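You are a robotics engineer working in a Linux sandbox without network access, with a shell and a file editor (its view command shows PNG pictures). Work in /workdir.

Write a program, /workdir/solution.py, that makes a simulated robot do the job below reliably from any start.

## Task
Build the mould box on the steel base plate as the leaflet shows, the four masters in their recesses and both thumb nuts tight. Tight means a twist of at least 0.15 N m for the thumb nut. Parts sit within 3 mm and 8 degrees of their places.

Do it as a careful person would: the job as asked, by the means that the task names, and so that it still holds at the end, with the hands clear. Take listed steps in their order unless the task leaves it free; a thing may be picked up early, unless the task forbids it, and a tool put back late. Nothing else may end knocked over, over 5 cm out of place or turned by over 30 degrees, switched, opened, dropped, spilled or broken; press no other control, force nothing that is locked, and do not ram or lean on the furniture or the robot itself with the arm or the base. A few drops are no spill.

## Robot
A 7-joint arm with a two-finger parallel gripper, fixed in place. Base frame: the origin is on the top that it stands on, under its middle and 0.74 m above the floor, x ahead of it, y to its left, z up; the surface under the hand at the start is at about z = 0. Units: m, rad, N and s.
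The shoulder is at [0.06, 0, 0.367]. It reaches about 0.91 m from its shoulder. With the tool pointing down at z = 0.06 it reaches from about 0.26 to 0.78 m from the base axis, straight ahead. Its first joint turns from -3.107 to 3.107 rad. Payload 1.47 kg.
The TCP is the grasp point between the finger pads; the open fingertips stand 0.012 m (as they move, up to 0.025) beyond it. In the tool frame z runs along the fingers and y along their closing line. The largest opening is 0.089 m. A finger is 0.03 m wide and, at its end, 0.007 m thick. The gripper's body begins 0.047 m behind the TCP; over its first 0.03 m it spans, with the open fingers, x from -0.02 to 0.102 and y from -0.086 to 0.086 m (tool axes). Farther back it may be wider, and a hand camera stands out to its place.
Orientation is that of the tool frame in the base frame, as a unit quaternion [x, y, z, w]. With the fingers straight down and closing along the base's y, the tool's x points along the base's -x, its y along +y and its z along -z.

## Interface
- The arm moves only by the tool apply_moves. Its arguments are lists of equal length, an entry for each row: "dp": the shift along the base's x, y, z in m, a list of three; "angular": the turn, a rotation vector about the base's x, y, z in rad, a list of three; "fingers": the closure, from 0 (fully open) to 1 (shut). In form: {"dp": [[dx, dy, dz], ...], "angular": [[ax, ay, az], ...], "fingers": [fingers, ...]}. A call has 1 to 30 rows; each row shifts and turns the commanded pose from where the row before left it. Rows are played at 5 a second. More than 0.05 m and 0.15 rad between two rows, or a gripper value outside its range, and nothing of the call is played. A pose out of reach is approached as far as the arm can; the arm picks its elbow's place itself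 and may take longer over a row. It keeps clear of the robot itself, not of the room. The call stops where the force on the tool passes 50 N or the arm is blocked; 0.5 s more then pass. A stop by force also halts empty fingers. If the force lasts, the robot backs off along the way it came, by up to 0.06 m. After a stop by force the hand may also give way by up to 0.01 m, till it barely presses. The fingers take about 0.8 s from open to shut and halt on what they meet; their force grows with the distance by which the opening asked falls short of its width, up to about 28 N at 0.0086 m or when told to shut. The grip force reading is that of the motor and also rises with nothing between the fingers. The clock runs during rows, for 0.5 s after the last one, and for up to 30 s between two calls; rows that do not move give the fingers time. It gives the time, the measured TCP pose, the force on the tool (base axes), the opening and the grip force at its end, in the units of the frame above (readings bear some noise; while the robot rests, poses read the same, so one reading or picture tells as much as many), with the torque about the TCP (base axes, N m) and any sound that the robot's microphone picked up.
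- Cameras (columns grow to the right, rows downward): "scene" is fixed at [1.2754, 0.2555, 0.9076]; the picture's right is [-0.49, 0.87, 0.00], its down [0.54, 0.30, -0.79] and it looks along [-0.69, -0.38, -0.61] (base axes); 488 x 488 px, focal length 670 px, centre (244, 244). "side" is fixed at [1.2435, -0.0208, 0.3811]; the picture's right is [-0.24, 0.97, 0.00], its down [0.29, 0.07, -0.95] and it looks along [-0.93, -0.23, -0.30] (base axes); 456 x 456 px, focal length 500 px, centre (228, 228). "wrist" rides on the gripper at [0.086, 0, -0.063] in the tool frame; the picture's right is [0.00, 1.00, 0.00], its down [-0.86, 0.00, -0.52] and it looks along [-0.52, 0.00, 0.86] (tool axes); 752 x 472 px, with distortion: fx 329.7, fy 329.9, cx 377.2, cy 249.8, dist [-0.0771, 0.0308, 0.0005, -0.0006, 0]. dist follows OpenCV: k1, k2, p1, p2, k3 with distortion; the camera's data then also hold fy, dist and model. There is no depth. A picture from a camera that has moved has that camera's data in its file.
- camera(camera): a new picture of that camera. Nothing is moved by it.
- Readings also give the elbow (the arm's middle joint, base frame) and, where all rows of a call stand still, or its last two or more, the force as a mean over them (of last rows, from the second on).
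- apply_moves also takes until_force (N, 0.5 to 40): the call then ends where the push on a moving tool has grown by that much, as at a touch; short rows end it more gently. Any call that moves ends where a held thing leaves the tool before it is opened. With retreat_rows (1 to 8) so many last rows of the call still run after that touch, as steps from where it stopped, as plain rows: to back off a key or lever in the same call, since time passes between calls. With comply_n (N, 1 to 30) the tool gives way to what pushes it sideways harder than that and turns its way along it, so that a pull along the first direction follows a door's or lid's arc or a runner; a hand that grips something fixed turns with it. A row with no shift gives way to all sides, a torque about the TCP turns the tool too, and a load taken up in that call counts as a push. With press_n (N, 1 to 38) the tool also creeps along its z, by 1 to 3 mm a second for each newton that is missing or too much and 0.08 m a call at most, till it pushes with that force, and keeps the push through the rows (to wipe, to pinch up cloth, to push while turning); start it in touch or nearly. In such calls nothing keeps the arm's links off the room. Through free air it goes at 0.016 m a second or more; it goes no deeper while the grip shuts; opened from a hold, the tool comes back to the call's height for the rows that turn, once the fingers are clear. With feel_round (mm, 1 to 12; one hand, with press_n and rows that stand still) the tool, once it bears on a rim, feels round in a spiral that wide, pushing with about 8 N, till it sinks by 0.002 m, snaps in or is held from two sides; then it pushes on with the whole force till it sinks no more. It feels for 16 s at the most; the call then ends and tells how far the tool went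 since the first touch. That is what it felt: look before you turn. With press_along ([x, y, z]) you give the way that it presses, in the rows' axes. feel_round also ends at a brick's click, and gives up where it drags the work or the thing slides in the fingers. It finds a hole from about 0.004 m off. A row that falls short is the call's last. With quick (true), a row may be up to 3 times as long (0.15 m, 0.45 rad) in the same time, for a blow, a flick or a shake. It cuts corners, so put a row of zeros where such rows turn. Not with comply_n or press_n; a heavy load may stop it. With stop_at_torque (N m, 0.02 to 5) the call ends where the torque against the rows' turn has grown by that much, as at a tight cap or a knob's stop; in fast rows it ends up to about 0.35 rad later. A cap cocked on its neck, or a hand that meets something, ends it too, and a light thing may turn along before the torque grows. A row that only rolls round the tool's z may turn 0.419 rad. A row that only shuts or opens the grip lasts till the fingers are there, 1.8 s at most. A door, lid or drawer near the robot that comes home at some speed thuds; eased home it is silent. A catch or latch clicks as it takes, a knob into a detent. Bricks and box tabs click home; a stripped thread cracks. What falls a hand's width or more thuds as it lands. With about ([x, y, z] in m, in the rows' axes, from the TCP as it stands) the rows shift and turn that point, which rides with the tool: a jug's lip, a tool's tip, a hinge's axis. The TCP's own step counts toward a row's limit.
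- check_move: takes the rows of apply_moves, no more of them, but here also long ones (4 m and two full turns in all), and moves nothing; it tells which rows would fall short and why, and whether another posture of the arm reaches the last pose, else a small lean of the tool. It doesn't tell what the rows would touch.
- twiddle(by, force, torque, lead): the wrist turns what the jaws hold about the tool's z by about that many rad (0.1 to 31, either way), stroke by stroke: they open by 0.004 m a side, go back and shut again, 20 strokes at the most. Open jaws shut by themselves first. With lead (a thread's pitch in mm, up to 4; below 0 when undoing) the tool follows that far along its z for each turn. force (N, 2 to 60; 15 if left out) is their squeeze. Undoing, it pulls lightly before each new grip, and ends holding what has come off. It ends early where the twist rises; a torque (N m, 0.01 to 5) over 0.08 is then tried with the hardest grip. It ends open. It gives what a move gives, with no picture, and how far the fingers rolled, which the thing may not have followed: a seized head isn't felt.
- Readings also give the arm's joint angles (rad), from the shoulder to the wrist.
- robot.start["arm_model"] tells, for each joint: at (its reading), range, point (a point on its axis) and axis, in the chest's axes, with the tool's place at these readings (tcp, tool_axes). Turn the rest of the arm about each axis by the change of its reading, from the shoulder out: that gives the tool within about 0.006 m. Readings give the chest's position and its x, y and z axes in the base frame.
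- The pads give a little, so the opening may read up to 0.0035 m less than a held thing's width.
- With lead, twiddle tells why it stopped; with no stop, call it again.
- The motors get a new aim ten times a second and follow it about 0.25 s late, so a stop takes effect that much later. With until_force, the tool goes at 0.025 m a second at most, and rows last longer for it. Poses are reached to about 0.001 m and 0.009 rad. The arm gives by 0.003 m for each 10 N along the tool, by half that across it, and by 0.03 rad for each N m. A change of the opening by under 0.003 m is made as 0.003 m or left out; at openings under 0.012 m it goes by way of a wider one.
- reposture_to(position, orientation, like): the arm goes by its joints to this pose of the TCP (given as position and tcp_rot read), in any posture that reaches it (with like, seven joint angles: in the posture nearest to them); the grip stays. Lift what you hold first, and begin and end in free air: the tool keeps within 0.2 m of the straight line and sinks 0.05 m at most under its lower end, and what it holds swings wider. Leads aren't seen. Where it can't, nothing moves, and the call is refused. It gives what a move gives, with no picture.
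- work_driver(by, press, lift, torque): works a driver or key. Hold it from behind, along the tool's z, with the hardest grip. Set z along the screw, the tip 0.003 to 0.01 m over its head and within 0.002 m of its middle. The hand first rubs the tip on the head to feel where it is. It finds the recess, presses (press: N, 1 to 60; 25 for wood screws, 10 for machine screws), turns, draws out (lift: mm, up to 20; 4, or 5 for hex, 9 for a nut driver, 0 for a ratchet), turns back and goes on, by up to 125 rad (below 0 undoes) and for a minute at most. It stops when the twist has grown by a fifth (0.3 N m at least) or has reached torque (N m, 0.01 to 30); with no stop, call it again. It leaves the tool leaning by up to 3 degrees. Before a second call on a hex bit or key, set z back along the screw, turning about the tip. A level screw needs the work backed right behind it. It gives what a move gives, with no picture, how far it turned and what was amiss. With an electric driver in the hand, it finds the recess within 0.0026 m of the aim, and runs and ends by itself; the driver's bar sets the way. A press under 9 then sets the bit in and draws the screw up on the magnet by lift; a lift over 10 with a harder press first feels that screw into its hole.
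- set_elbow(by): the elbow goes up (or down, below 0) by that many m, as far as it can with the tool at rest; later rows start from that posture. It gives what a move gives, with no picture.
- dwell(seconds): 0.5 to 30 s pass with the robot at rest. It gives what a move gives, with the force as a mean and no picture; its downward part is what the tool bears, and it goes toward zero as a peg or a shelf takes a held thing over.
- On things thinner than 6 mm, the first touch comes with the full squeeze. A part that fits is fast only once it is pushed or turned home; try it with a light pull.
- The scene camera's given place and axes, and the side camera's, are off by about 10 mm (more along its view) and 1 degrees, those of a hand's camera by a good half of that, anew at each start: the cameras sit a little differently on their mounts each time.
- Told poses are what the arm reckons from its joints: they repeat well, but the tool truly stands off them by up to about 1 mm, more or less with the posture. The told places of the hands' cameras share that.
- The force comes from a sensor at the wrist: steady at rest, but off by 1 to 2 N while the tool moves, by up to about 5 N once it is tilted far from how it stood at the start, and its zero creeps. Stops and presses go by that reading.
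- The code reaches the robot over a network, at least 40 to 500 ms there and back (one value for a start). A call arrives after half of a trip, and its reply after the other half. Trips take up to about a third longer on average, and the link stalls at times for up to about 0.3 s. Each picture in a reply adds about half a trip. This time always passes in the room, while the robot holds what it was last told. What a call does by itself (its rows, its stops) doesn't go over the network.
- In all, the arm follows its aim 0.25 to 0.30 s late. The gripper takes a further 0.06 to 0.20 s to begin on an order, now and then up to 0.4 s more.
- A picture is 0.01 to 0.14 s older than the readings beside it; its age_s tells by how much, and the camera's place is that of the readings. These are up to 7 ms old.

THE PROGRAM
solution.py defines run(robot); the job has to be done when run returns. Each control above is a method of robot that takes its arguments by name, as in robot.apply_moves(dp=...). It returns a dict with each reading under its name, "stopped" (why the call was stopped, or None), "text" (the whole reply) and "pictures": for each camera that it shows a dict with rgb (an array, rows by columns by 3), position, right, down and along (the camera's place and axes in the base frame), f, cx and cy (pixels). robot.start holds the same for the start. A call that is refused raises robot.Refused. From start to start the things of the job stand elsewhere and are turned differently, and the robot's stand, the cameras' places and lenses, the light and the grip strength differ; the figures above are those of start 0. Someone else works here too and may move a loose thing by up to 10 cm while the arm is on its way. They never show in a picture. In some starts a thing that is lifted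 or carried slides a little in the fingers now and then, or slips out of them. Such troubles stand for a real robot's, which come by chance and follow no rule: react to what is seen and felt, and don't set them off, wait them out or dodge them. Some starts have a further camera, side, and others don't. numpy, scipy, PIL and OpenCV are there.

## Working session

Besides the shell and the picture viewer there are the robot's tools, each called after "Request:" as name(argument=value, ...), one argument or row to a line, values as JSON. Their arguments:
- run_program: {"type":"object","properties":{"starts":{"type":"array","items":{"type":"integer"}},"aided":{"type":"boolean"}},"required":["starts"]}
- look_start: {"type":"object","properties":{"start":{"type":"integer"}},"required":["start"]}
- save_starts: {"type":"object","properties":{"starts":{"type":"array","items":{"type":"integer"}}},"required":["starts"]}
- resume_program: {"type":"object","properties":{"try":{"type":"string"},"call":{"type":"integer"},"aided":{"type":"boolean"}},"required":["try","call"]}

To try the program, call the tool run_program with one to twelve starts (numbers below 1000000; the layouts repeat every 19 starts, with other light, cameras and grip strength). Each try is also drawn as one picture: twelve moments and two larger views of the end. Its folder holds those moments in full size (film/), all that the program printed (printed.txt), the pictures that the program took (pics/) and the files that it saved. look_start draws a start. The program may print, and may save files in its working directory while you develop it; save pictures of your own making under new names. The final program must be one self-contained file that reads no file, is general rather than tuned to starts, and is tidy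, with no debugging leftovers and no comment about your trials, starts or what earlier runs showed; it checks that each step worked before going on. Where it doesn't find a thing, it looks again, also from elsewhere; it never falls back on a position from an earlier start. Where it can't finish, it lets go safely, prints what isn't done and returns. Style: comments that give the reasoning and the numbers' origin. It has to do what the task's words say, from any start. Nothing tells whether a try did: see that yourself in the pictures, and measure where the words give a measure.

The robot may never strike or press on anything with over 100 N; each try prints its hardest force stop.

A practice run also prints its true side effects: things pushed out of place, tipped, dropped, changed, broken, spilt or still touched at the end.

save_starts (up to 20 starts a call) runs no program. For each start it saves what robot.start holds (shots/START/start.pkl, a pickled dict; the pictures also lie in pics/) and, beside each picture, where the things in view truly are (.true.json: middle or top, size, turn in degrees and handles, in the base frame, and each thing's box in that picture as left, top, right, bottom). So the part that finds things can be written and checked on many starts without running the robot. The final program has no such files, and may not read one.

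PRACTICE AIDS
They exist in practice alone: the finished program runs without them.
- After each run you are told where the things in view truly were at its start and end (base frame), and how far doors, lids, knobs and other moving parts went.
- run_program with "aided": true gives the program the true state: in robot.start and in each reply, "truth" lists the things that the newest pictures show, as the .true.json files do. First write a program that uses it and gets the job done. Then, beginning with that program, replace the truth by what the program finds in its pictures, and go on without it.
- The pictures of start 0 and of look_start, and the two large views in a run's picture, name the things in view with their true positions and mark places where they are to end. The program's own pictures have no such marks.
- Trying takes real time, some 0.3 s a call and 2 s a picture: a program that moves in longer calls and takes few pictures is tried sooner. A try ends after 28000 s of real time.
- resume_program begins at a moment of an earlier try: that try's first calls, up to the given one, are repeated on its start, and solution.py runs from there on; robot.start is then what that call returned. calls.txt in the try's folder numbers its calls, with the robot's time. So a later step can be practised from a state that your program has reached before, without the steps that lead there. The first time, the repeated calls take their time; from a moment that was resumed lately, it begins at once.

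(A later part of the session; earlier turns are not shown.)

```bash
cd /workdir && cat src/b_vision.py src/c_arm.py
```

```text
# ----------------------------------------------------------------------------------------- vision

def hidden(points, eye, solids):
    hit = np.zeros(len(points), bool)
    for prism, pose in solids:
        back = inv(pose)
        hit |= prism.hides(move(back, points), move(back, eye))
    return hit


def camera_pose(picture):
    axes = np.column_stack([picture['right'], picture['down'], picture['along']])
    return rigid(Rotation.from_matrix(axes).as_matrix(), np.array(picture['position']) * 1000)


class View:
    """A picture of the hand camera. `mount` corrects the told pose; `seat` is that pose in the tool."""

    def __init__(self, picture, mount, seat, width):
        self.picture, self.told = picture, camera_pose(picture)
        self.pose, self.tool = self.told @ mount, self.told @ inv(seat)
        self.image = cv2.GaussianBlur(picture['rgb'].astype(np.float32), (0, 0), 0.7)
        self.fingers = carried(self.tool, [block(*bounds) for bounds in finger_boxes(width)])
        self.free = np.zeros(self.image.shape[:2], np.uint8)
        self.free[3:-3, 3:-3] = 1
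        for bounds in finger_boxes(width):
            outline = self.project(move(self.tool, skin([bounds], 10)))
            cv2.fillConvexPoly(self.free, cv2.convexHull(outline.astype(np.int32)), 0)

    def project(self, points, pose=None):
        """Pixel positions, with the lens's distortion; what is far out of sight lands far outside."""
        p = move(inv(self.pose if pose is None else pose), points)
        depth = np.maximum(p[..., 2], 0.4 * np.hypot(p[..., 0], p[..., 1]) + 1e-6)
        x, y, lens = p[..., 0] / depth, p[..., 1] / depth, self.picture
        k1, k2, p1, p2, k3 = lens.get('dist', (0, 0, 0, 0, 0))
        r = x * x + y * y
        radial = 1 + r * (k1 + r * (k2 + r * k3))
        u = (x * radial + 2 * p1 * x * y + p2 * (r + 2 * x * x)) * lens['f'] + lens['cx']
        v = (y * radial + p1 * (r + 2 * y * y) + 2 * p2 * x * y) * lens.get('fy', lens['f']) + lens['cy']
        return np.stack([u, v], -1) - 0.5

    def sample(self, pixels, image=None, mode=cv2.INTER_LINEAR):
        pixels = pixels.astype(np.float32)
        return cv2.remap(self.image if image is None else image, pixels[..., 0], pixels[..., 1], mode)

    def inside(self, pixels):
        return ((pixels > 4) & (pixels < np.array(self.free.shape[::-1]) - 5)).all(-1)

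    def redraw(self, plane):
        """The picture on a level grid of points: its colours, its gradients' products and its worth.

        It is worth most where it is seen from straight above, and nothing behind the fingers.
        """
        pixels = self.project(plane)
        rgb = self.sample(pixels)
        soft = cv2.GaussianBlur(np.sqrt(rgb + 8), (0, 0), 0.8)
        gx, gy = (cv2.Sobel(soft, cv2.CV_32F, *order, scale=0.125) for order in ((1, 0), (0, 1)))
        sight = self.pose[:3, 3] - plane
        steep = np.clip(sight[..., 2] / np.linalg.norm(sight, axis=2), 0, 1) ** 3
        free = cv2.erode(self.sample(pixels, self.free, cv2.INTER_NEAREST), np.ones((5, 5)))
        return rgb, ((gx * gx).sum(2), (gx * gy).sum(2), (gy * gy).sum(2)), free * steep

    def edge_points(self, kind, pose, solids):
        """The points of a part's edges that this view shows, and the edges' directions."""
        eye = self.pose[:3, 3]
        points, along = kind.edges(move(inv(pose), eye))
        placed = move(pose, points)
        shown = self.inside(self.project(placed))
        shown[shown] = ~hidden(placed[shown], eye, [*self.fingers, *solids])
        return points[shown], along[shown]

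    def find_edges(self, points, along, reach):
        """Looks across expected edges, `reach` px to each side, for the picture's own edges.

        Gives the expected pixels, the normals, the offsets found and their strength from 0 to 1.
        """
        pixels = self.project(points)
        tangent = self.project(points + 0.1 * along) - pixels
        tangent /= np.linalg.norm(tangent, axis=1, keepdims=True) + 1e-9
        normal = tangent[:, ::-1] * [1, -1]
        steps = np.arange(-reach - 1, reach + 1.01, 0.5)
        line = pixels[:, None] + normal[:, None] * steps[:, None]
        profile = sum(self.sample(line + k * tangent[:, None], mode=cv2.INTER_CUBIC) for k in (-1.5, 0, 1.5)) / 3
        slope, steps = np.linalg.norm(profile[:, 2:] - profile[:, :-2], axis=2), steps[1:-1]
        # The same contrast is fewer grey levels in the dark, so the measure of strength scales along.
        strength = slope / (slope + 3 + 0.06 * profile[:, 1:-1].max(2))
        peak = (slope[:, 1:-1] >= slope[:, :-2]) & (slope[:, 1:-1] > slope[:, 2:])
        merit = peak * strength[:, 1:-1] * np.exp(-0.5 * (steps[1:-1] / reach) ** 2)
        row, best = np.arange(len(points)), merit.argmax(1) + 1
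        a, b, c = (slope[row, best + k] for k in (-1, 0, 1))
        offset = steps[best] + np.clip(0.25 * (a - c) / np.minimum(a - 2 * b + c, -1e-6), -0.5, 0.5)
        return pixels, normal, offset, strength[row, best] * (merit.max(1) > 0)


def colour_match(kind, rgb):
    """How well each pixel has the kind's colour, from 0 to 1."""
    hue, saturation, value = cv2.split(cv2.cvtColor(np.clip(rgb / 255, 0, 1).astype(np.float32), cv2.COLOR_RGB2HSV))
    if kind is POST:
        return np.clip((0.42 - value) / 0.12, 0, 1)
    if kind.colour is None:
        return np.clip((0.2 - saturation) / 0.08, 0, 1)
    own, tolerance, least = kind.colour
    return np.clip(2 - 2 * abs(wrap(hue - own, 360)) / (1.5 * tolerance), 0, 1) \
        * np.clip((saturation - least) / 0.12 + 0.5, 0, 1)


def search(kind, views, centre, half, cell, yaws=None, count=1):
    """The likeliest poses of a part that stands on `centre`'s plane, within `half` (x, y) of it.

    Each view is redrawn from above in the plane of the part's top, where that top has its true
    outline whatever the viewpoint. The outline is then slid over the mean of the views' edge
    directions and colours, so that glare and shadows, which differ between views, count little.
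    """
    size = int(np.hypot(*kind.half) / cell) + 2
    xs, ys = (np.arange(-int(h / cell) - size, int(h / cell) + size + 1) * cell for h in half)
    x, y = np.meshgrid(xs, ys)
    plane = move(centre, np.stack([x, y, np.full_like(x, kind.height - kind.bevel / 2)], -1))
    field, weights = np.zeros((*x.shape, 3), np.float32), np.full((*x.shape, 1), 0.02, np.float32)
    for view in views:
        rgb, (xx, xy, yy), weight = view.redraw(plane)
        power = xx + yy + 0.25 ** 2
        field += weight[..., None] * np.dstack([(xx - yy) / power, 2 * xy / power, colour_match(kind, rgb)])
        weights += weight[..., None]
    field /= weights

    if yaws is None:
        yaws = np.arange(0, kind.period or 1e-3, min(8 * DEG, 2 * cell / np.hypot(*kind.half)))
    u, v = np.meshgrid(*[np.arange(-size, size + 1) * cell] * 2)
    best, best_yaw = -np.inf, 0
    for yaw in yaws:
        c, s = np.cos(yaw), np.sin(yaw)
        rim = (kind.rim - kind.normal * kind.bevel / 2) @ [[c, s], [-s, c]]
        column, row = np.round(rim / cell + size).astype(int).T
        angle = 2 * (np.arctan2(kind.normal[:, 1], kind.normal[:, 0]) + yaw)
        template = np.zeros((*u.shape, 3), np.float32)
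        np.add.at(template, (row, column), np.column_stack([np.cos(angle), np.sin(angle), 0 * angle]) / len(rim))
        face = kind.face(c * u + s * v, c * v - s * u) < -0.5
        template[..., 2] = 0.4 * face / face.sum()
        score = cv2.matchTemplate(field, template, cv2.TM_CCORR)
        best, best_yaw = np.maximum(best, score), np.where(score > best, yaw, best_yaw)

    found = []
    for _ in range(count):
        row, column = np.unravel_index(best.argmax(), best.shape)
        found.append((centre @ at(xs[column + size], ys[row + size], 0, best_yaw[row, column]), best[row, column]))
        dx, dy = np.meshgrid(xs[size:-size] - xs[column + size], ys[size:-size] - ys[row + size])
        c, s = np.cos(best_yaw[row, column]), np.sin(best_yaw[row, column])
        best[box(*kind.half)(c * dx + s * dy, c * dy - s * dx) < 6] = -1
    return found


STANDING = (5, 5, 0.01, 1e-4, 1e-4, 0.2)  # how far a part on a level top may be from a guess


def fit(kind, pose, views, freedom=STANDING, solids=(), reaches=(4, 3, 2, 1.5), pivot=None):
    """Draws a part's edges onto those of the pictures. Gives its pose and the share of edges met.

    `freedom` is the spread allowed along and about the axes of `pivot` (the part's own if None).
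    """
    pivot = pose if pivot is None else pivot
    freedom, state, own = np.array(freedom, float), np.zeros(6), inv(pivot) @ pose
    nudges = np.diag([0.01] * 3 + [1e-4] * 3)
    met = np.zeros(1)
    for reach in reaches:
        now, slopes, gaps, weights = pivot @ twist(state) @ own, [], [], []
        for view in views:
            points, along = view.edge_points(kind, now, solids)
            if len(points):
                pixels, normal, offset, strength = view.find_edges(move(now, points), along @ now[:3, :3].T, reach)
                shifted = [view.project(move(pivot @ twist(state + d) @ own, points)) - pixels for d in nudges]
                slopes.append((np.array(shifted) * normal).sum(2).T / nudges.diagonal())
                gaps.append(offset)
                weights.append(strength)
        if not slopes:
            return pose, 0.0
        slopes, gaps, weights = np.vstack(slopes), np.concatenate(gaps), np.concatenate(weights)
        step = np.zeros(6)
        for scale in (reach, reach / 2, reach / 3, reach / 3):
            trust = weights / (1 + ((gaps - slopes @ step) / scale) ** 2)
            step = np.linalg.solve(slopes.T * trust @ slopes + np.diag(freedom ** -2.0),
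                                   slopes.T * trust @ gaps - state / freedom ** 2)
        state += step
        met = np.clip(2 * weights - 0.4, 0, 1) * np.exp(-0.5 * ((gaps - slopes @ step) / 0.8) ** 2)
    return pivot @ twist(state) @ own, met.sum() / max(len(met), 30)



AFLOAT = (8, 8, 8, 0.03, 0.03, 0.05)  # how far anything may seem off to a camera that is not calibrated


def sight_plate(view, guess, half):
    """Finds the plate before calibration, when it may seem up to 30 mm nearer or farther than it is."""
    tries = [search(PLATE, [view], raised(guess, rise), (half, half), 1.5, np.arange(-4, 4.1, 2) * DEG)[0]
             for rise in range(-30, 31, 5)]
    pose, score = max(tries, key=lambda found: found[1])
    pose, met = fit(PLATE, pose, [view], AFLOAT, reaches=(8, 6, 4, 3, 2, 1.5))
    red = colour_match(PLATE, view.sample(view.project(move(pose, [[(x, -57.4, PLATE_TOP) for x in range(-25, 26, 2)]]))))
    return pose, met + 0.05 * red.mean()


def solve_mount(sightings, plate):
    """The camera's correction and the plate's pose that best explain (view, seeming pose) pairs."""
    points = PLATE.edges(np.array([0, 0, 500]))[0][::12]
    seen = [(view, view.project(move(pose, points))) for view, pose in sightings]

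    def unpack(x):
        return twist([*x[:3], *x[3:6] / 100]), plate @ at(x[6], x[7], 0, x[8] / 100)

    def errors(x):
        mount, pose = unpack(x)
        gaps = [(view.project(move(pose, points), view.told @ mount) - pixels)[view.inside(pixels)].ravel()
                for view, pixels in seen]
        return np.concatenate([*gaps, 0.05 * x[:6]])

    solution = least_squares(errors, np.zeros(9), loss='soft_l1')
    print(f'mount {solution.x[:6].round(2)} plate {unpack(solution.x)[1][:2, 3].round(2)} rms {solution.fun.std():.2f}')  # DEBUG
    return unpack(solution.x)

# -------------------------------------------------------------------------------------------- arm

class Arm:
    """The robot's controls in mm, with the commanded tool pose kept in `pose`."""

    def __init__(self, robot):
        self.robot, self.reading = robot, robot.start
        model, chest = robot.start['arm_model'], np.array(robot.start['chest position'])
        self.zero, self.axes, self.limits = (np.array(model[key]) for key in ('at', 'axis', 'range'))
        self.pivots = (np.array(model['point']) + chest) * 1000
        self.rest = rigid(Rotation.from_matrix(np.transpose(model['tool_axes'])).as_matrix(),
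                          (np.array(model['tcp']) + chest) * 1000)
        self.shoulder = self.pivots[0, :2]
        self.pose = self.measured()
        self.closure = 1 - self.width / FULL_OPENING
        self.mount = np.eye(4)
        self.seat = inv(self.pose) @ camera_pose(robot.start['pictures']['wrist'])

    @property
    def width(self):
        return self.reading['gripper_width'] * 1000

    def measured(self):
        return rigid(Rotation.from_quat(self.reading['tcp_rot']).as_matrix(),
                     np.array(self.reading['position']) * 1000)

    def polar(self, pose):
        """A pose's distance and bearing from the shoulder."""
        x, y = pose[:2, 3] - self.shoulder
        return np.hypot(x, y), np.arctan2(y, x)

    def wrist(self, pose):
        """How far the camera is turned from facing away from the base; the last joint ends near half a turn."""
        return wrap(yaw_of(pose) - self.polar(pose)[1])

    def forward(self, joints):
        """The tool's pose at these joint angles, and its Jacobian."""
        chain, axes, pivots = np.eye(4), [], []
        for axis, pivot, angle in zip(self.axes, self.pivots, joints - self.zero):
            axes.append(chain[:3, :3] @ axis)
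            pivots.append(move(chain, pivot))
            turn = cv2.Rodrigues(axis * angle)[0]
            chain = chain @ rigid(turn, pivot - turn @ pivot)
        tool = chain @ self.rest
        return tool, np.hstack([np.cross(axes, tool[:3, 3] - np.array(pivots)), axes]).T

    def posture(self, pose):
        """Joint angles for a pose with the elbow straight up, or None where that is out of reach.

        One posture throughout keeps the elbow off the leaflets and the arm's own errors alike. It
        stays 0.1 rad off the joints' ends, and the elbow (joint 4) stays short of stretched out.
        """
        bearing = self.polar(pose)[1]
        joints = np.array([bearing, 0.5, 0, 2.0, 0, 0.64, -self.wrist(pose)])
        low, high = self.limits[:, 0] + 0.1, self.limits[:, 1] - 0.1
        low[3] = 0.62
        scale, stiffness = np.array([1, 1, 1, 200, 200, 200]), np.array([1, 1, 400, 1, 25, 1, 1]) * 16
        for _ in range(30):
            tool, jacobian = self.forward(joints)
            error = np.r_[pose[:3, 3] - tool[:3, 3], rotvec(pose @ inv(tool))] * scale
            if np.linalg.norm(error) < 0.5:
                return joints
            jacobian *= scale[:, None]
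            step = np.linalg.solve(jacobian.T @ jacobian + np.diag(stiffness), jacobian.T @ error)
            joints = np.clip(joints + step * min(1, 0.4 / abs(step).max()), low, high)
        return None

    def follow(self, poses, **options):
        """Plays a row for each pose. Gives the reason if the arm stopped early, else None."""
        for first in range(0, len(poses), 30):
            chain = [self.pose, *poses[first:first + 30]]
            pairs = list(zip(chain, chain[1:]))
            self.reading = self.robot.apply_moves(
                dp=[((b[:3, 3] - a[:3, 3]) / 1000).tolist() for a, b in pairs],
                angular=[rotvec(b @ inv(a)).tolist() for a, b in pairs],
                fingers=[self.closure] * len(pairs), **options)
            if self.reading['stopped']:
                self.pose = self.measured()
                return self.reading['stopped']
            self.pose = chain[-1]
        return None

    def line(self, goal, step=25.0, **options):
        return self.follow(segment(self.pose, goal, step), **options)

    def settle(self, goal):
        """Goes to a pose by the joints: turns the wrist, and undoes the elbow's drift over plain rows."""
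        joints = self.posture(goal)
        if joints is None:
            raise Setback('a pose is out of reach')
        try:
            self.reading = self.robot.reposture_to(
                position=(goal[:3, 3] / 1000).tolist(), like=joints.tolist(),
                orientation=Rotation.from_matrix(goal[:3, :3]).as_quat().tolist())
        except self.robot.Refused as refusal:
            raise Setback(f'the arm refused a move: {refusal}') from None
        self.pose = self.measured() if self.reading['stopped'] else goal
        return self.reading['stopped']

    def fingers(self, width):
        """Opens or shuts the fingers, and waits until they are there."""
        self.closure = float(np.clip(1 - width / FULL_OPENING, 0, 1))
        self.follow([self.pose] * 3)

    def look(self):
        picture = self.robot.camera(camera='wrist')['pictures']['wrist']
        return View(picture, self.mount, self.seat, self.width)


def segment(start, goal, step):
    """Poses along a straight line, at most `step` mm and 0.1 rad apart."""
    count = int(max(np.linalg.norm(goal[:3, 3] - start[:3, 3]) / step,
                    np.linalg.norm(rotvec(goal @ inv(start))) / 0.1) + 0.999) or 1
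    return [blend(start, goal, (k + 1) / count) for k in range(count)]
```

```bash
cd /workdir && cat src/d_bench.py
```

```text
# ------------------------------------------------------------------------------------------ bench

class Thing:
    def __init__(self, kind, pose):
        self.kind, self.pose = kind, pose


STOCK = {FRAME: 1, POST: 4, LONG_WALL: 2, SHORT_WALL: 2, TEARDROP: 1, HEART: 1, RING: 1, HEXAGON: 1, NUT: 2}
WALLS = (LONG_WALL, SHORT_WALL)
RACK_FLOOR = 6.0  # the walls stand this high in the rack's grooves, whose lands are 15 mm high
SLAB = block(-80, 180, -125, 320, 0, 105)  # what the robot is bolted to
LEAFLET_FOOT, LEAFLET_LEAN, LEAFLET_TOP = 166.0, 27 * DEG, 270.0  # the row of leaflets behind the plate
OVER_LOOSE = 54.0  # nothing loose is taller than a post, 44 mm
UPRIGHT_REACH = (265.0, 660.0)  # from the shoulder, where the upright tool is free at any height
# The part of the bench that is searched, in the plate's frame, and six looks that cover it.
FIELD_CENTRE, FIELD_HALF = (0, -90), (420, 270)
SURVEY_SPOTS = [(230, 20), (170, -200), (0, 20), (-60, -220), (-270, -170), (-230, 20)]


class Bench:
    """What is known of the things on the bench, and how to look at them and move among them."""

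    def __init__(self, robot):
        self.arm = Arm(robot)
        self.plate = self.clutter = None
        self.loose, self.rack = [], []
        self.built = []  # with poses in the plate's frame
        self.doubted = []  # things that were not there on a closer look
        self.load = None  # the held thing, with its pose in the tool's frame

    # Moving about.

    def assembly(self):
        """What has been built on the plate, as solids."""
        return carried(self.plate, [(thing.kind, thing.pose) for thing in self.built])

    def solids(self, but=None):
        loose = [(thing.kind, thing.pose) for thing in self.loose if thing is not but]
        return loose + self.rack + self.assembly() + carried(self.plate, [(PLATE, np.eye(4)), *PLATE.studs])

    def room(self, points, but=None):
        """The least distance from these points to anything known but the bench's top, up to 30 mm."""
        if self.plate is None:
            return min(30.0, points[:, 2].min() - LEAFLET_TOP)
        _, y, z = move(inv(self.plate), points).T
        leaflet = np.maximum((LEAFLET_FOOT - y) * np.cos(LEAFLET_LEAN) + z * np.sin(LEAFLET_LEAN), z - LEAFLET_TOP)
        least, low = min(30.0, leaflet.min()), points[points[:, 2] < 140]
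        for prism, pose in [SLAB, *self.solids(but)]:
            near = low[np.linalg.norm(low - pose[:3, 3], axis=1) < np.hypot(*prism.half) + prism.height + least]
            least = min(least, prism.distance(move(inv(pose), near)).min(initial=least))
        return least

    def hull(self):
        """Points on the hand and on what it holds, in the tool's frame."""
        points = hand_points(self.arm.width, 10)
        if self.load:
            (x, y), top = self.load.kind.half, self.load.kind.height
            points = np.vstack([points, move(self.load.pose, skin([(-x, x, -y, y, 0, top)], 8))])
        return points

    def hub(self, radius, bearing, height, wrist):
        position = self.arm.shoulder + radius * np.array([np.cos(bearing), np.sin(bearing)])
        return downward([*position, height], bearing + wrist)

    def travel(self, goal):
        """Goes up, across and down to `goal`, as low as the things between allow."""
        arm = self.arm
        near = apart(arm.pose, goal) < 200 and np.linalg.norm(rotvec(goal @ inv(arm.pose))) < 0.3
        for leg in (self.hop if near else self.swing)(goal, self.hull()):
            stop = leg()
            if stop:
                raise Setback(f'the arm stopped on its way ({stop})')
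        if np.linalg.norm((arm.measured() - goal)[:3, 3]) > 4:
            arm.pose = arm.measured()
            raise Setback('the arm fell short of a pose')

    def passable(self, poses, hull):
        """Whether the hand keeps 9 mm from what is known, and clears beads and the like, 25 mm high."""
        return all(points[:, 2].min() > 30 and self.room(points) > 9 for points in (move(pose, hull) for pose in poses))

    def hop(self, goal, hull):
        """The legs of a short way, straight across."""
        arm = self.arm
        for height in max(arm.pose[2, 3], goal[2, 3]) + np.arange(0, 300, 10):
            a, b = (raised(pose, height - pose[2, 3]) for pose in (arm.pose, goal))
            if self.passable(segment(a, b, 10), hull):
                return [lambda: arm.follow(segment(arm.pose, a, 15) + segment(a, b, 20) + segment(b, goal, 15))]
        raise Setback('there is no free way for the hand')

    def swing(self, goal, hull):
        """The legs of a long way: upright, in an arc round the base, the wrist turning at one end."""
        arm, ends = self.arm, []
        for pose in (arm.pose, goal):
            radius, bearing = arm.polar(pose)
            ends.append([np.clip(radius, *UPRIGHT_REACH), bearing, pose[2, 3], arm.wrist(pose)])
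        floor = OVER_LOOSE + hull[:, 2].max()
        for height, turn_at in ((floor + 15 * k, side) for k in range(22) for side in (1, 0)):
            a, b = np.maximum(ends, [0, -np.inf, height, -np.inf])
            length = np.hypot(a[0] - b[0], 500 * (a[1] - b[1])) + abs(a[2] - b[2])
            shares = (1 - np.cos(np.linspace(0, PI, int(length / (14 if self.load else 20)) + 3))) / 2
            arc = [self.hub(*(a + (b - a) * share)[:3], (b, a)[turn_at][3]) for share in shares]
            turn = [self.hub(*(a, b)[turn_at][:3], wrist) for wrist in np.linspace(a[3], b[3], 16)]
            above = [raised(pose, end[2] - pose[2, 3]) for pose, end in ((arm.pose, a), (goal, b))]
            out, back = segment(above[0], self.hub(*a), 25), segment(self.hub(*b), above[1], 25)
            if self.passable(out + turn + arc + back, hull):
                return [lambda: arm.follow(segment(arm.pose, above[0], 20) + out),
                        lambda: None if turn_at else arm.settle(turn[-1]),
                        lambda: arm.follow(arc[1:]),
                        lambda: arm.settle(self.hub(*b)),
                        lambda: arm.follow(back + segment(above[1], goal, 20))]
        raise Setback('there is no free way for the hand')

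    def viewpoint(self, spot, height, lean=25 * DEG, wrists=(0, 1, -1, 2, -2)):
        """A tool pose from which the camera, `height` over the bench, looks at `spot`."""
        bearing = self.arm.polar(at(*spot))[1]
        for pull in np.arange(0, 400, 30):
            for wrist in wrists:
                pose = downward([0, 0, 0], bearing + wrist, lean)
                eye = pose @ self.arm.seat
                pose[:3, 3] = [*spot, 0] + eye[:3, 2] * height / eye[2, 2] - eye[:3, 3]
                radius, own = self.arm.polar(pose)
                pose[:2, 3] += np.sign(450 - radius) * pull * np.array([np.cos(own), np.sin(own)])
                if self.arm.posture(pose) is not None and self.room(move(pose, self.hull())) > 15:
                    return pose
        raise Setback('a place cannot be looked at')

    def look_at(self, spot, height, **how):
        self.travel(self.viewpoint(spot, height, **how))
        return self.arm.look()

    # Finding the plate.

    def find_plate(self):
        """Looks from high up: where the scene camera points, then all round the front of the robot."""
        scene = camera_pose(self.arm.robot.start['pictures']['scene'])
        spots = [(scene[:3, 3] - scene[:3, 2] * scene[2, 3] / scene[2, 2])[:2]]
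        spots += [self.hub(500, bearing * DEG, 0, 0)[:2, 3] for bearing in (-35, 0, 35, -70, 70)]
        for spot in spots:
            view = self.look_at(spot, 430)
            (pose, _), = search(PLATE, [view], at(*spot), (300, 300), 2.0)
            pose, met = max((sight_plate(view, pose @ at(yaw=turn), 12) for turn in (0, PI)), key=lambda f: f[1])
            print(f'plate? {pose[:3, 3].round(1)} {yaw_of(pose) / DEG:.1f} {met:.2f}')  # DEBUG
            if met > 0.5:
                self.plate = at(*pose[:2, 3], 0, yaw_of(pose))
                return
        raise Impasse('the base plate was not found')

    def calibrate(self):
        """Finds how the camera truly sits on the hand, from views of the plate all round.

        The camera's told place is some 5 mm off, against 0.8 mm of play. Different headings show its
        offset across the tool, and views aimed at different ends of the plate show its turn.
        """
        views = [self.look_at(move(self.plate, [x, y, 0])[:2], height, lean=0, wrists=(wrist, 0.8 * wrist))
                 for wrist, x, y, height in ((-2.6, 0, -20, 175), (-1.3, 35, 0, 200), (0, -35, -20, 175),
                                             (0, 40, 10, 230), (1.3, -35, 0, 200), (2.6, 20, -20, 175))]
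        fits = [sight_plate(view, self.plate, 36) for view in views]
        for _ in range(2):
            print('calib', [round(float(met), 2) for _, met in fits])  # DEBUG
            good = [(view, pose) for view, (pose, met) in zip(views, fits) if met > 0.55]
            if len(good) < 3:
                raise Impasse('the base plate does not show well enough to calibrate the camera')
            self.arm.mount, self.plate = solve_mount(good, self.plate)
            for view in views:
                view.pose = view.told @ self.arm.mount
            fits = [fit(PLATE, self.plate, [view], AFLOAT) for view in views]

    def track_plate(self, view, solids=()):
        """The plate as this view shows it, errors of the arm included. Notes it if it has shifted."""
        solids = [*solids, *self.assembly()]
        pose, met = fit(PLATE, self.plate, [view], (2, 2, 0.6, 1e-4, 1e-4, 0.02), solids, (8, 5, 3, 2, 1.5))
        print(f' plate {met:.2f} {(pose - self.plate)[:3, 3].round(1)} {wrap(yaw_of(pose) - yaw_of(self.plate)) / DEG:.1f}')  # DEBUG
        if met < 0.45:
            view = self.look_at(self.plate[:2, 3], 330)
            (pose, _), = search(PLATE, [view], self.plate, (130, 130), 1.5, np.arange(-45, 45.1, 1.5) * DEG)
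            pose, met = fit(PLATE, pose, [view], solids=carried(pose @ inv(self.plate), self.assembly()))
            if met > 0.45:
                self.plate = pose
            raise Setback('the base plate is not where it was')
        if apart(pose, self.plate) > 1.2 or abs(rotvec(pose @ inv(self.plate))[2]) > 0.4 * DEG:
            self.plate = raised(pose, -pose[2, 3])
        return pose

    # Finding the parts.

    def missing(self, kind):
        return STOCK[kind] - sum(thing.kind is kind for thing in self.loose + self.built)

    def vacant(self, kind, pose):
        """Whether a part could stand there: before the leaflets, in nothing known, and no look-alike."""
        heart = move(pose, np.column_stack([kind.rim[::4] * 0.8, np.full(len(kind.rim[::4]), kind.height - 3)]))
        return (self.room(heart) > 0 and move(inv(self.plate), pose[:3, 3])[1] < LEAFLET_FOOT
                and sum(thing.kind is kind and apart(pose, thing.pose) < 10 for thing in self.doubted) < 2)

    def detect(self, views, centre, half):
        """Adds to the loose things what is missing from the stock and shows in these views."""
        found = []
        for kind in filter(self.missing, STOCK):
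            for pose, score in search(kind, views, raised(centre, RACK_FLOOR * (kind in WALLS)), half,
                                      1.5 if kind is FRAME else 1.0, count=STOCK[kind] + 6):
                if self.vacant(kind, pose):
                    pose, met = fit(kind, pose, views, solids=self.solids() + rack_around(kind, pose))
                    # The other jobs' beads and trinkets lie beyond the ends of this job's mat.
                    stray = np.clip((abs(move(inv(self.plate), pose[:3, 3])[0]) - 280) / 100, 0, 1)
                    found.append((min(score, 1) + met - 0.25 * stray, Thing(kind, pose)))

        def racked(thing):
            others = [other for merit, other in found if merit > 1.3] + self.loose
            return thing.kind in WALLS and any(
                other.kind in WALLS and np.allclose(abs(inv(thing.pose) @ other.pose)[:2, [1, 3]], [[0, 0], [1, 30]],
                                                    atol=[[0.05, 8], [0.05, 2]]) for other in others)

        found = sorted(((merit + 0.3 * racked(thing), thing) for merit, thing in found), key=lambda entry: -entry[0])
        for kind in filter(self.missing, STOCK):  # DEBUG
            print(kind.name, ' '.join([f'{m:.2f}@{t.pose[0, 3]:.0f},{t.pose[1, 3]:.0f}' for m, t in found if t.kind is kind][:self.missing(kind) + 1]))  # DEBUG
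        for merit, thing in found:
            if merit > 1.3 and self.missing(thing.kind) and self.vacant(thing.kind, thing.pose):
                self.loose.append(thing)
                self.rack += rack_around(thing.kind, thing.pose)

    def seek(self, spot):
        """Looks for what has been moved or has fallen, within 14 cm of `spot`."""
        bearing = self.arm.polar(at(*spot))[1]
        across = 50 * np.array([-np.sin(bearing), np.cos(bearing)])
        views = [self.look_at(spot + side * across, 270, wrists=(0.6 * side, 0, 1, -1, 2, -2)) for side in (-1, 1)]
        self.detect(views, at(*spot), (140, 140))

    def survey(self, spots=SURVEY_SPOTS):
        """Looks over all the bench around the plate; notes the parts, and where else it isn't bare."""
        views = [self.look_at(move(self.plate, [*spot, 0])[:2], 310) for spot in spots]
        self.detect(views, self.plate @ at(*FIELD_CENTRE), FIELD_HALF)
        x, y = np.meshgrid(*(np.arange(c - h, c + h, 2.0) for c, h in zip(FIELD_CENTRE, FIELD_HALF)))
        plane = move(self.plate, np.stack([x, y, np.full_like(x, 8)], -1))
        total, weights = 0.02, 0.02
        for view in views:
            _, (xx, _, yy), weight = view.redraw(plane)
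            total, weights = total + weight * (xx + yy) / (xx + yy + 0.5 ** 2), weights + weight
        self.clutter = total / weights

    def clutter_at(self, points):
        """How busy the bench looks under these points, from 0 (bare) to 1 (edges, or never seen)."""
        cells = (move(inv(self.plate), points)[:, :2] - FIELD_CENTRE + FIELD_HALF) / 2
        return map_coordinates(self.clutter, cells.T[::-1], order=1, cval=1)


def rack_around(kind, pose):
    """The piece of the rack that a wall stands in: 112 mm long, and 30 mm from wall to wall."""
    return carried(raised(pose, -RACK_FLOOR), [block(-56, 56, -15, 15, 0, 15)]) if kind in WALLS else []
```

```bash
cd /workdir && cat src/e_job.py; cat g2.py
```

```text
# -------------------------------------------------------------------------------------------- job

# The leaflet's steps: what goes where, in the plate's frame. The first two masters lie diagonally, so
# that the fingers have room between them; each post turns its slots to its neighbours.
STEPS = [(kind, at(*xy, RECESS_FLOOR)) for kind, xy in RECESSES.items()]
STEPS += [(POST, at(*xy, SOCKET_FLOOR, k * PI / 2)) for k, xy in enumerate(SOCKETS)]
STEPS += [(SHORT_WALL, at(x, 0, PLATE_TOP, PI / 2)) for x in (-57, 57)]
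STEPS += [(LONG_WALL, at(0, y, PLATE_TOP)) for y in (-43, 43)]
STEPS += [(FRAME, at(z=SHOULDER))]
STEPS += [(NUT, at(x, 0, SHOULDER + FRAME.height)) for x in (-STUD_X, STUD_X)]


def mouth(kind):
    """The height at which a part's underside first meets what it goes into."""
    return STUD_TIP if kind in (FRAME, NUT) else SHOULDER if kind in WALLS else PLATE_TOP


def turns(kind):
    """The turns about its axis that leave a part as it is."""
    return [at(yaw=yaw) for yaw in np.arange(0, 2 * PI - 0.01, kind.period or 15 * DEG)]


class Grasp:
    """A way to hold a part: the tool's pose in the part's frame, and the fingers' openings."""

    def __init__(self, kind, x, y, heading, width, lean=0.0):
        self.width, self.lean = width, lean
        self.opening, self.release = max(width + 10, 14), max(width + 4, 12.5)
        # A leaning pad goes down corner first, so the part is taken nearer to that corner.
        reach, side = tip_reach(width), -np.sign(lean)
        tool = downward([0, 0, 0], heading, lean)
        grip, corner = move(tool, [[side * min(8, abs(lean) / DEG / 2), 0, reach - 4], [side * 15.5, 0, reach]])
        self.tool = at(x - grip[0], y - grip[1], kind.tip - corner[2]) @ tool


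def grasps(kind, lean=0.0, grips=None):
    return [Grasp(kind, x, y, closing + turn, width, lean)
            for x, y, closing, width in grips or kind.grips for turn in (-PI / 2, PI / 2)]


# Good enough to fetch the frame by: anywhere on a long bar, or across an ear.
FRAME_ENDS = [(x, y, PI / 2, 15) for x in (-28, 0, 28) for y in (-45.5, 45.5)] + [(x, 0, 0, 42) for x in (-73, 73)]


# Guesses at how a part may have slid between the pads: shifts and turns in the tool's frame.
SMALL_SLIDES = [(0, 0, z, 0, 0, 0) for z in (0, 2.5, 5)]
LARGE_SLIDES = [(x, 0, z, 0, turn * DEG, 0) for x in (-4, 0, 4) for z in (-3, 1, 5, 9) for turn in (-7, 0, 7)]
AWKWARD = 9.0  # the cost of a plan with under a millimetre of room, or with grasps that have failed


class Job(Bench):
    """The work itself."""

    # Choosing a grasp.

    def cost(self, tool, opening, but=None):
        """How awkward a tool pose is: little room, a wrist near its end; infinite if it can't be had."""
        joints = self.arm.posture(tool)
        if joints is None or self.arm.posture(raised(tool, 70)) is None:
            return np.inf
        room = self.room(move(tool, hand_points(opening)), but)
        return np.inf if room < 0.3 else 4 / min(room, 12) + 0.1 * joints[6] ** 2

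    def pick_cost(self, thing, grasp):
        tool = thing.pose @ grasp.tool
        tips = move(tool, skin(finger_boxes(grasp.opening)[:4], 4))
        spent = sum(np.allclose(tool, other, atol=3) and np.allclose(tool[:3, :3], other[:3, :3], atol=0.4)
                    for other in self.failed)
        return self.cost(tool, grasp.opening, thing) + 3 * self.clutter_at(tips).mean() + 2 * spent

    def plan(self, thing, goal):
        """The best upright grasp that both takes a thing and sets it at `goal`: (cost, grasp, goal)."""
        best, costs = (np.inf, None, None), {}
        for grasp in grasps(thing.kind):
            picking = self.pick_cost(thing, grasp)
            for turn in turns(thing.kind) if picking < best[0] else ():
                tool = self.plate @ goal @ turn @ grasp.tool
                key = tuple(np.round(np.r_[tool[:3, 3], 10 * tool[:2, 0]]))
                if key not in costs:
                    costs[key] = self.cost(raised(tool, 2), grasp.release, thing)
                swing = abs(self.arm.wrist(tool) - self.arm.wrist(thing.pose @ grasp.tool))
                best = min(best, (picking + costs[key] + 0.1 * swing, grasp, goal @ turn), key=lambda plan: plan[0])
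        return best

    def awkward_grasp(self, thing):
        """The least leaning grasp that takes a thing which can't go straight to its place."""
        for lean in np.array([0, 10, -10, 20, -20, 30, -28, 38, 45, 52]) * DEG:
            options = grasps(thing.kind, lean, FRAME_ENDS if thing.kind is FRAME else None)
            costs = [self.pick_cost(thing, grasp) for grasp in options]
            if min(costs) < 4 + abs(lean) / DEG / 8:
                return options[np.argmin(costs)]
        raise Setback(f'the {thing.kind.name} cannot be reached')

    def free_spot(self, thing, grasp, goal):
        """The nearest bare place to put a thing, from where it can be taken upright to `goal`."""
        kind, (x, y) = thing.kind, np.array(thing.kind.half) + 6
        footprint = skin([(-x, x, -y, y, 2, kind.height)], 5)
        spots = [rigid(thing.pose[:3, :3], move(self.plate, [x, y, 0]))
                 for x in range(-260, 261, 15) for y in range(-270, 121, 15)]
        spots = [spot for spot in spots if 300 < self.arm.polar(spot)[0] < 650]
        # 10 cm of way weigh as much as one edge across the spot.
        spots.sort(key=lambda spot: apart(spot, thing.pose) / 1000 + self.clutter_at(move(spot, footprint)).mean())
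        free = (spot for spot in spots if self.room(move(spot, footprint), thing) > 12
                and self.cost(spot @ grasp.tool, grasp.opening, thing) < 2)
        for spot in islice(free, 25):
            was, thing.pose = thing.pose, spot
            cost, thing.pose = self.plan(thing, goal)[0], was
            if cost < AWKWARD:
                return spot
        raise Setback(f'there is no room to put the {kind.name} down')

    # Taking a part.

    def confirm(self, thing, view):
        """Measures a loose thing in a close view. False if it isn't there."""
        kind = thing.kind
        yaws = np.arange(-12, 12.1, 3) * DEG if kind.period else [0]
        (pose, score), = search(kind, [view], thing.pose, (12, 12), 0.5 if max(kind.half) < 20 else 1.0, yaws)
        fits = [fit(kind, guess, [view], solids=self.solids(thing)) for guess in (thing.pose, pose)]
        pose, met = fits[int(fits[1][1] > fits[0][1] + 0.05)]
        print(f'  near: score {score:.2f} met {met:.2f} moved {move(inv(thing.pose), pose[:3, 3]).round(1)} {wrap(yaw_of(pose) - yaw_of(thing.pose)) / DEG:.1f}')  # DEBUG
        if met > 0.45:
            thing.pose = pose
        return met > 0.45

    def take(self, thing, grasp):
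        arm, kind = self.arm, thing.kind
        rise = kind.height - kind.tip + 22
        arm.fingers(grasp.opening)
        for _ in range(3):
            before = thing.pose
            self.travel(raised(before @ grasp.tool, rise) @ at(y=20 * (kind in WALLS)))
            if not self.confirm(thing, arm.look()):
                self.loose.remove(thing)
                self.doubted.append(thing)
                raise Setback(f'the {kind.name} is not where it was seen')
            if apart(before, thing.pose) < 5 and (not kind.period or abs(rotvec(inv(before) @ thing.pose)[2]) < 0.1):
                break
            if self.cost(thing.pose @ grasp.tool, grasp.opening, thing) == np.inf:
                raise Setback(f'the {kind.name} needs another grasp')
        if not kind.period:
            thing.pose = rigid(before[:3, :3], thing.pose[:3, 3])
        tool = thing.pose @ grasp.tool
        stop = (arm.follow(segment(arm.pose, raised(tool, rise - 14), 6) + [raised(tool, rise - 14)])
                or arm.line(tool, 5, until_force=6))
        if not stop:
            arm.fingers(0)
        print(f'  grip {arm.width:.1f} of {grasp.width} stop {stop} err {(arm.measured() - tool)[:3, 3].round(1)} F {arm.reading["force"]}')  # DEBUG
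        if stop or not grasp.width - 4 < arm.width < grasp.width + 2.5:
            self.failed.append(tool)
            arm.fingers(grasp.opening)
            arm.line(raised(arm.pose, rise), 10)
            raise Setback(f'the fingers did not get the {kind.name}')
        self.loose.remove(thing)
        self.load, self.grasp = Thing(kind, inv(grasp.tool)), grasp
        arm.line(raised(tool, 20), 5)

    # Setting it down.

    def gauge(self, view):
        """Measures how the held part sits in the fingers; it may have slid since it was taken."""
        kind, solids, pivot = self.load.kind, self.solids(), view.tool @ at(z=20)
        guess = view.tool @ self.load.pose
        held, met = fit(kind, guess, [view], (1, 0.4, 0.5, 0.004, 0.006, 0.03), solids, pivot=pivot)
        firm = met  # DEBUG
        met += 0.07
        for slides in (SMALL_SLIDES, LARGE_SLIDES):
            for slide in slides if slides is SMALL_SLIDES or met < 0.62 else ():
                pose, share = fit(kind, pivot @ twist(slide) @ inv(pivot) @ guess, [view],
                                  (2, 0.4, 2, 0.004, 0.04, 0.03), solids, (5, 3, 2, 1.5), pivot)
                if share > met:
                    held, met = pose, share
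        d = inv(view.tool) @ held @ inv(self.load.pose)  # DEBUG
        print(f'  held {firm:.2f} {met:.2f} {(inv(view.tool) @ held - self.load.pose)[:3, 3].round(1)} {(rotvec(d) / DEG).round(1)}', end='')  # DEBUG
        self.load.pose = inv(view.tool) @ held

    def sight(self):
        """Measures the held part and the plate in one picture, so that the errors of both cancel."""
        view = self.arm.look()
        self.gauge(view)
        return self.track_plate(view, [(self.load.kind, view.tool @ self.load.pose)])

    def aim(self, plate, goal):
        """The tool's pose that has the held part at `goal`; the tool keeps its own tilt."""
        part = self.arm.pose @ self.load.pose
        turn = wrap(yaw_of(plate @ goal) - yaw_of(part)) if self.load.kind.period else 0
        return at(*(plate @ goal)[:3, 3], turn) @ at(*-part[:3, 3]) @ self.arm.pose

    def seat(self, goal):
        """Lowers the held part into its place, by touch."""
        arm, kind = self.arm, self.load.kind
        depth = mouth(kind) - goal[2, 3]
        self.travel(raised(self.plate @ goal, depth + 12) @ inv(self.load.pose))
        for attempt in range(4):
            tool = self.aim(self.sight(), goal)
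            arm.follow(segment(arm.pose, raised(tool, depth + 3), 3) + [raised(tool, depth + 3)])
            stop = arm.follow(segment(arm.pose, raised(tool, -4), 1.5), until_force=5)
            short = arm.measured()[2, 3] - tool[2, 3]
            if arm.width < 2:
                raise Setback(f'the {kind.name} slipped out')
            print(f'  seat {stop and stop[11:30]} short {short:.1f} err {(arm.measured() - tool)[:2, 3].round(1)} F {arm.reading["force"]} w {arm.width:.1f}')  # DEBUG
            if short < 1.1 or kind is NUT or (kind is FRAME and short < 3):
                return
            if kind is FRAME:
                arm.line(raised(tool, depth + 12), 5)
                continue
            t0, before = arm.reading['time_s'], arm.measured()
            stop = arm.follow([arm.pose] * 2, press_n=8, feel_round=3)
            arm.pose = arm.measured()
            short = arm.measured()[2, 3] - tool[2, 3]
            print(f'  feel short {short:.1f} off {(inv(tool) @ arm.measured())[:2, 3].round(1)} from {(inv(tool) @ before)[:2, 3].round(1)} t {arm.reading["time_s"] - t0:.1f} F {arm.reading["force"]} {stop and stop[17:60]}')  # DEBUG
            if short < max(1.7, min(depth / 2, 5)):
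                return
            arm.line(raised(tool, depth + 12), 5)
        raise Impasse(f'the {kind.name} does not go into its place')

    def let_go(self):
        arm, kind = self.arm, self.load.kind
        arm.fingers(self.grasp.release)
        self.load = None
        arm.line(raised(arm.pose, kind.height - kind.tip + 22), 6)

    def fetch(self, thing, goal):
        """Moves a thing from where it can't be taken upright to where it can."""
        grasp = self.awkward_grasp(thing)
        spot = self.free_spot(thing, grasp, goal)
        print(f'  fetch lean {grasp.lean / DEG:.0f} from {thing.pose[:2, 3].round()} to {spot[:2, 3].round()}')  # DEBUG
        self.take(thing, grasp)
        self.put_down(spot)

    def put_down(self, spot):
        arm, kind, tool = self.arm, self.load.kind, spot @ inv(self.load.pose)
        self.travel(raised(tool, 32))
        arm.line(raised(tool, 12), 5, until_force=5) or arm.line(raised(tool, -4), 1.5, until_force=5)
        self.loose.append(Thing(kind, spot))
        self.let_go()

    def screw(self):
        arm = self.arm
        for _ in range(0 if QUICK else 4):
            z = arm.measured()[2, 3]
            arm.reading = arm.robot.twiddle(by=20, force=15, torque=0.25, lead=1.0)
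            arm.pose = arm.measured()
            print('  twiddle', round(arm.pose[2, 3] - z, 1), arm.reading['fingers rolled'], arm.reading['stopped'])  # DEBUG
            if arm.reading['stopped']:
                break

    def check(self, kind, goal):
        view = self.arm.look()
        plate = self.track_plate(view, [(kind, self.plate @ goal)])
        pose, met = fit(kind, plate @ goal, [view], (1, 1, 1, 0.01, 0.01, 0.05), self.solids())
        d = inv(plate @ goal) @ pose
        print(f'  sits {met:.2f} {d[:3, 3].round(1)} {(rotvec(d) / DEG).round(1)}')  # DEBUG
        self.built.append(Thing(kind, goal))

    def step(self, kind, goal):
        lost = None
        for attempt in range(7):
            try:
                if lost is not None and self.missing(kind):
                    self.seek(lost)
                lost = None
                if not any(thing.kind is kind for thing in self.loose):
                    self.survey()
                plans = [(*self.plan(thing, goal), thing) for thing in self.loose if thing.kind is kind]
                if not plans:
                    break
                cost, grasp, turned, thing = min(plans, key=lambda plan: plan[0])
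                print(f'{kind.name}: cost {cost:.2f} t {self.arm.reading["time_s"]:.0f}')  # DEBUG
                if cost > AWKWARD:
                    self.fetch(thing, goal)
                    continue
                self.take(thing, grasp)
                self.seat(turned)
                if kind is NUT:
                    self.screw()
                self.let_go()
                self.check(kind, turned)
                return
            except Setback as setback:
                print(f'Trying again: {setback}.')
                lost = self.arm.pose[:2, 3]
                if self.load:
                    print('  width', self.arm.width)
                    if self.arm.width > 2:
                        raise Impasse('stuck with a load')
                    self.load = None
                    self.arm.fingers(30)
        print('SKIPPED', kind.name)
        self.built.append(Thing(kind, at(z=-500)))

    def prepare(self):
        self.failed = []
        self.arm.fingers(30)
        self.find_plate()
        self.calibrate()
        self.survey()

    def work(self):
        if self.plate is None:
            self.prepare()
        while len(self.built) < len(STEPS):
            self.step(*STEPS[len(self.built)])


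def run(robot):
    job = Job(robot)
    try:
        job.work()
    except Impasse as impasse:
        print(impasse)


QUICK = True
def gauge(self, view):
    kind, solids, pivot = self.load.kind, self.solids(), view.tool @ at(z=20)
    guess = view.tool @ self.load.pose
    fits=[]
    for z in (0,2.5,5,7.5):
        pose, met = fit(kind, pivot @ at(z=z) @ inv(pivot) @ guess, [view], FREE, solids, (5,3,2,1.5), pivot)
        fits.append((met-0.07*(z>0),pose,met))
    _,held,met=max(fits,key=lambda f:f[0])
    print(f'  held {met:.2f} {(inv(view.tool) @ held - self.load.pose)[:3, 3].round(1)}',end='')
    self.load.pose = inv(view.tool) @ held
Job.gauge=gauge
```

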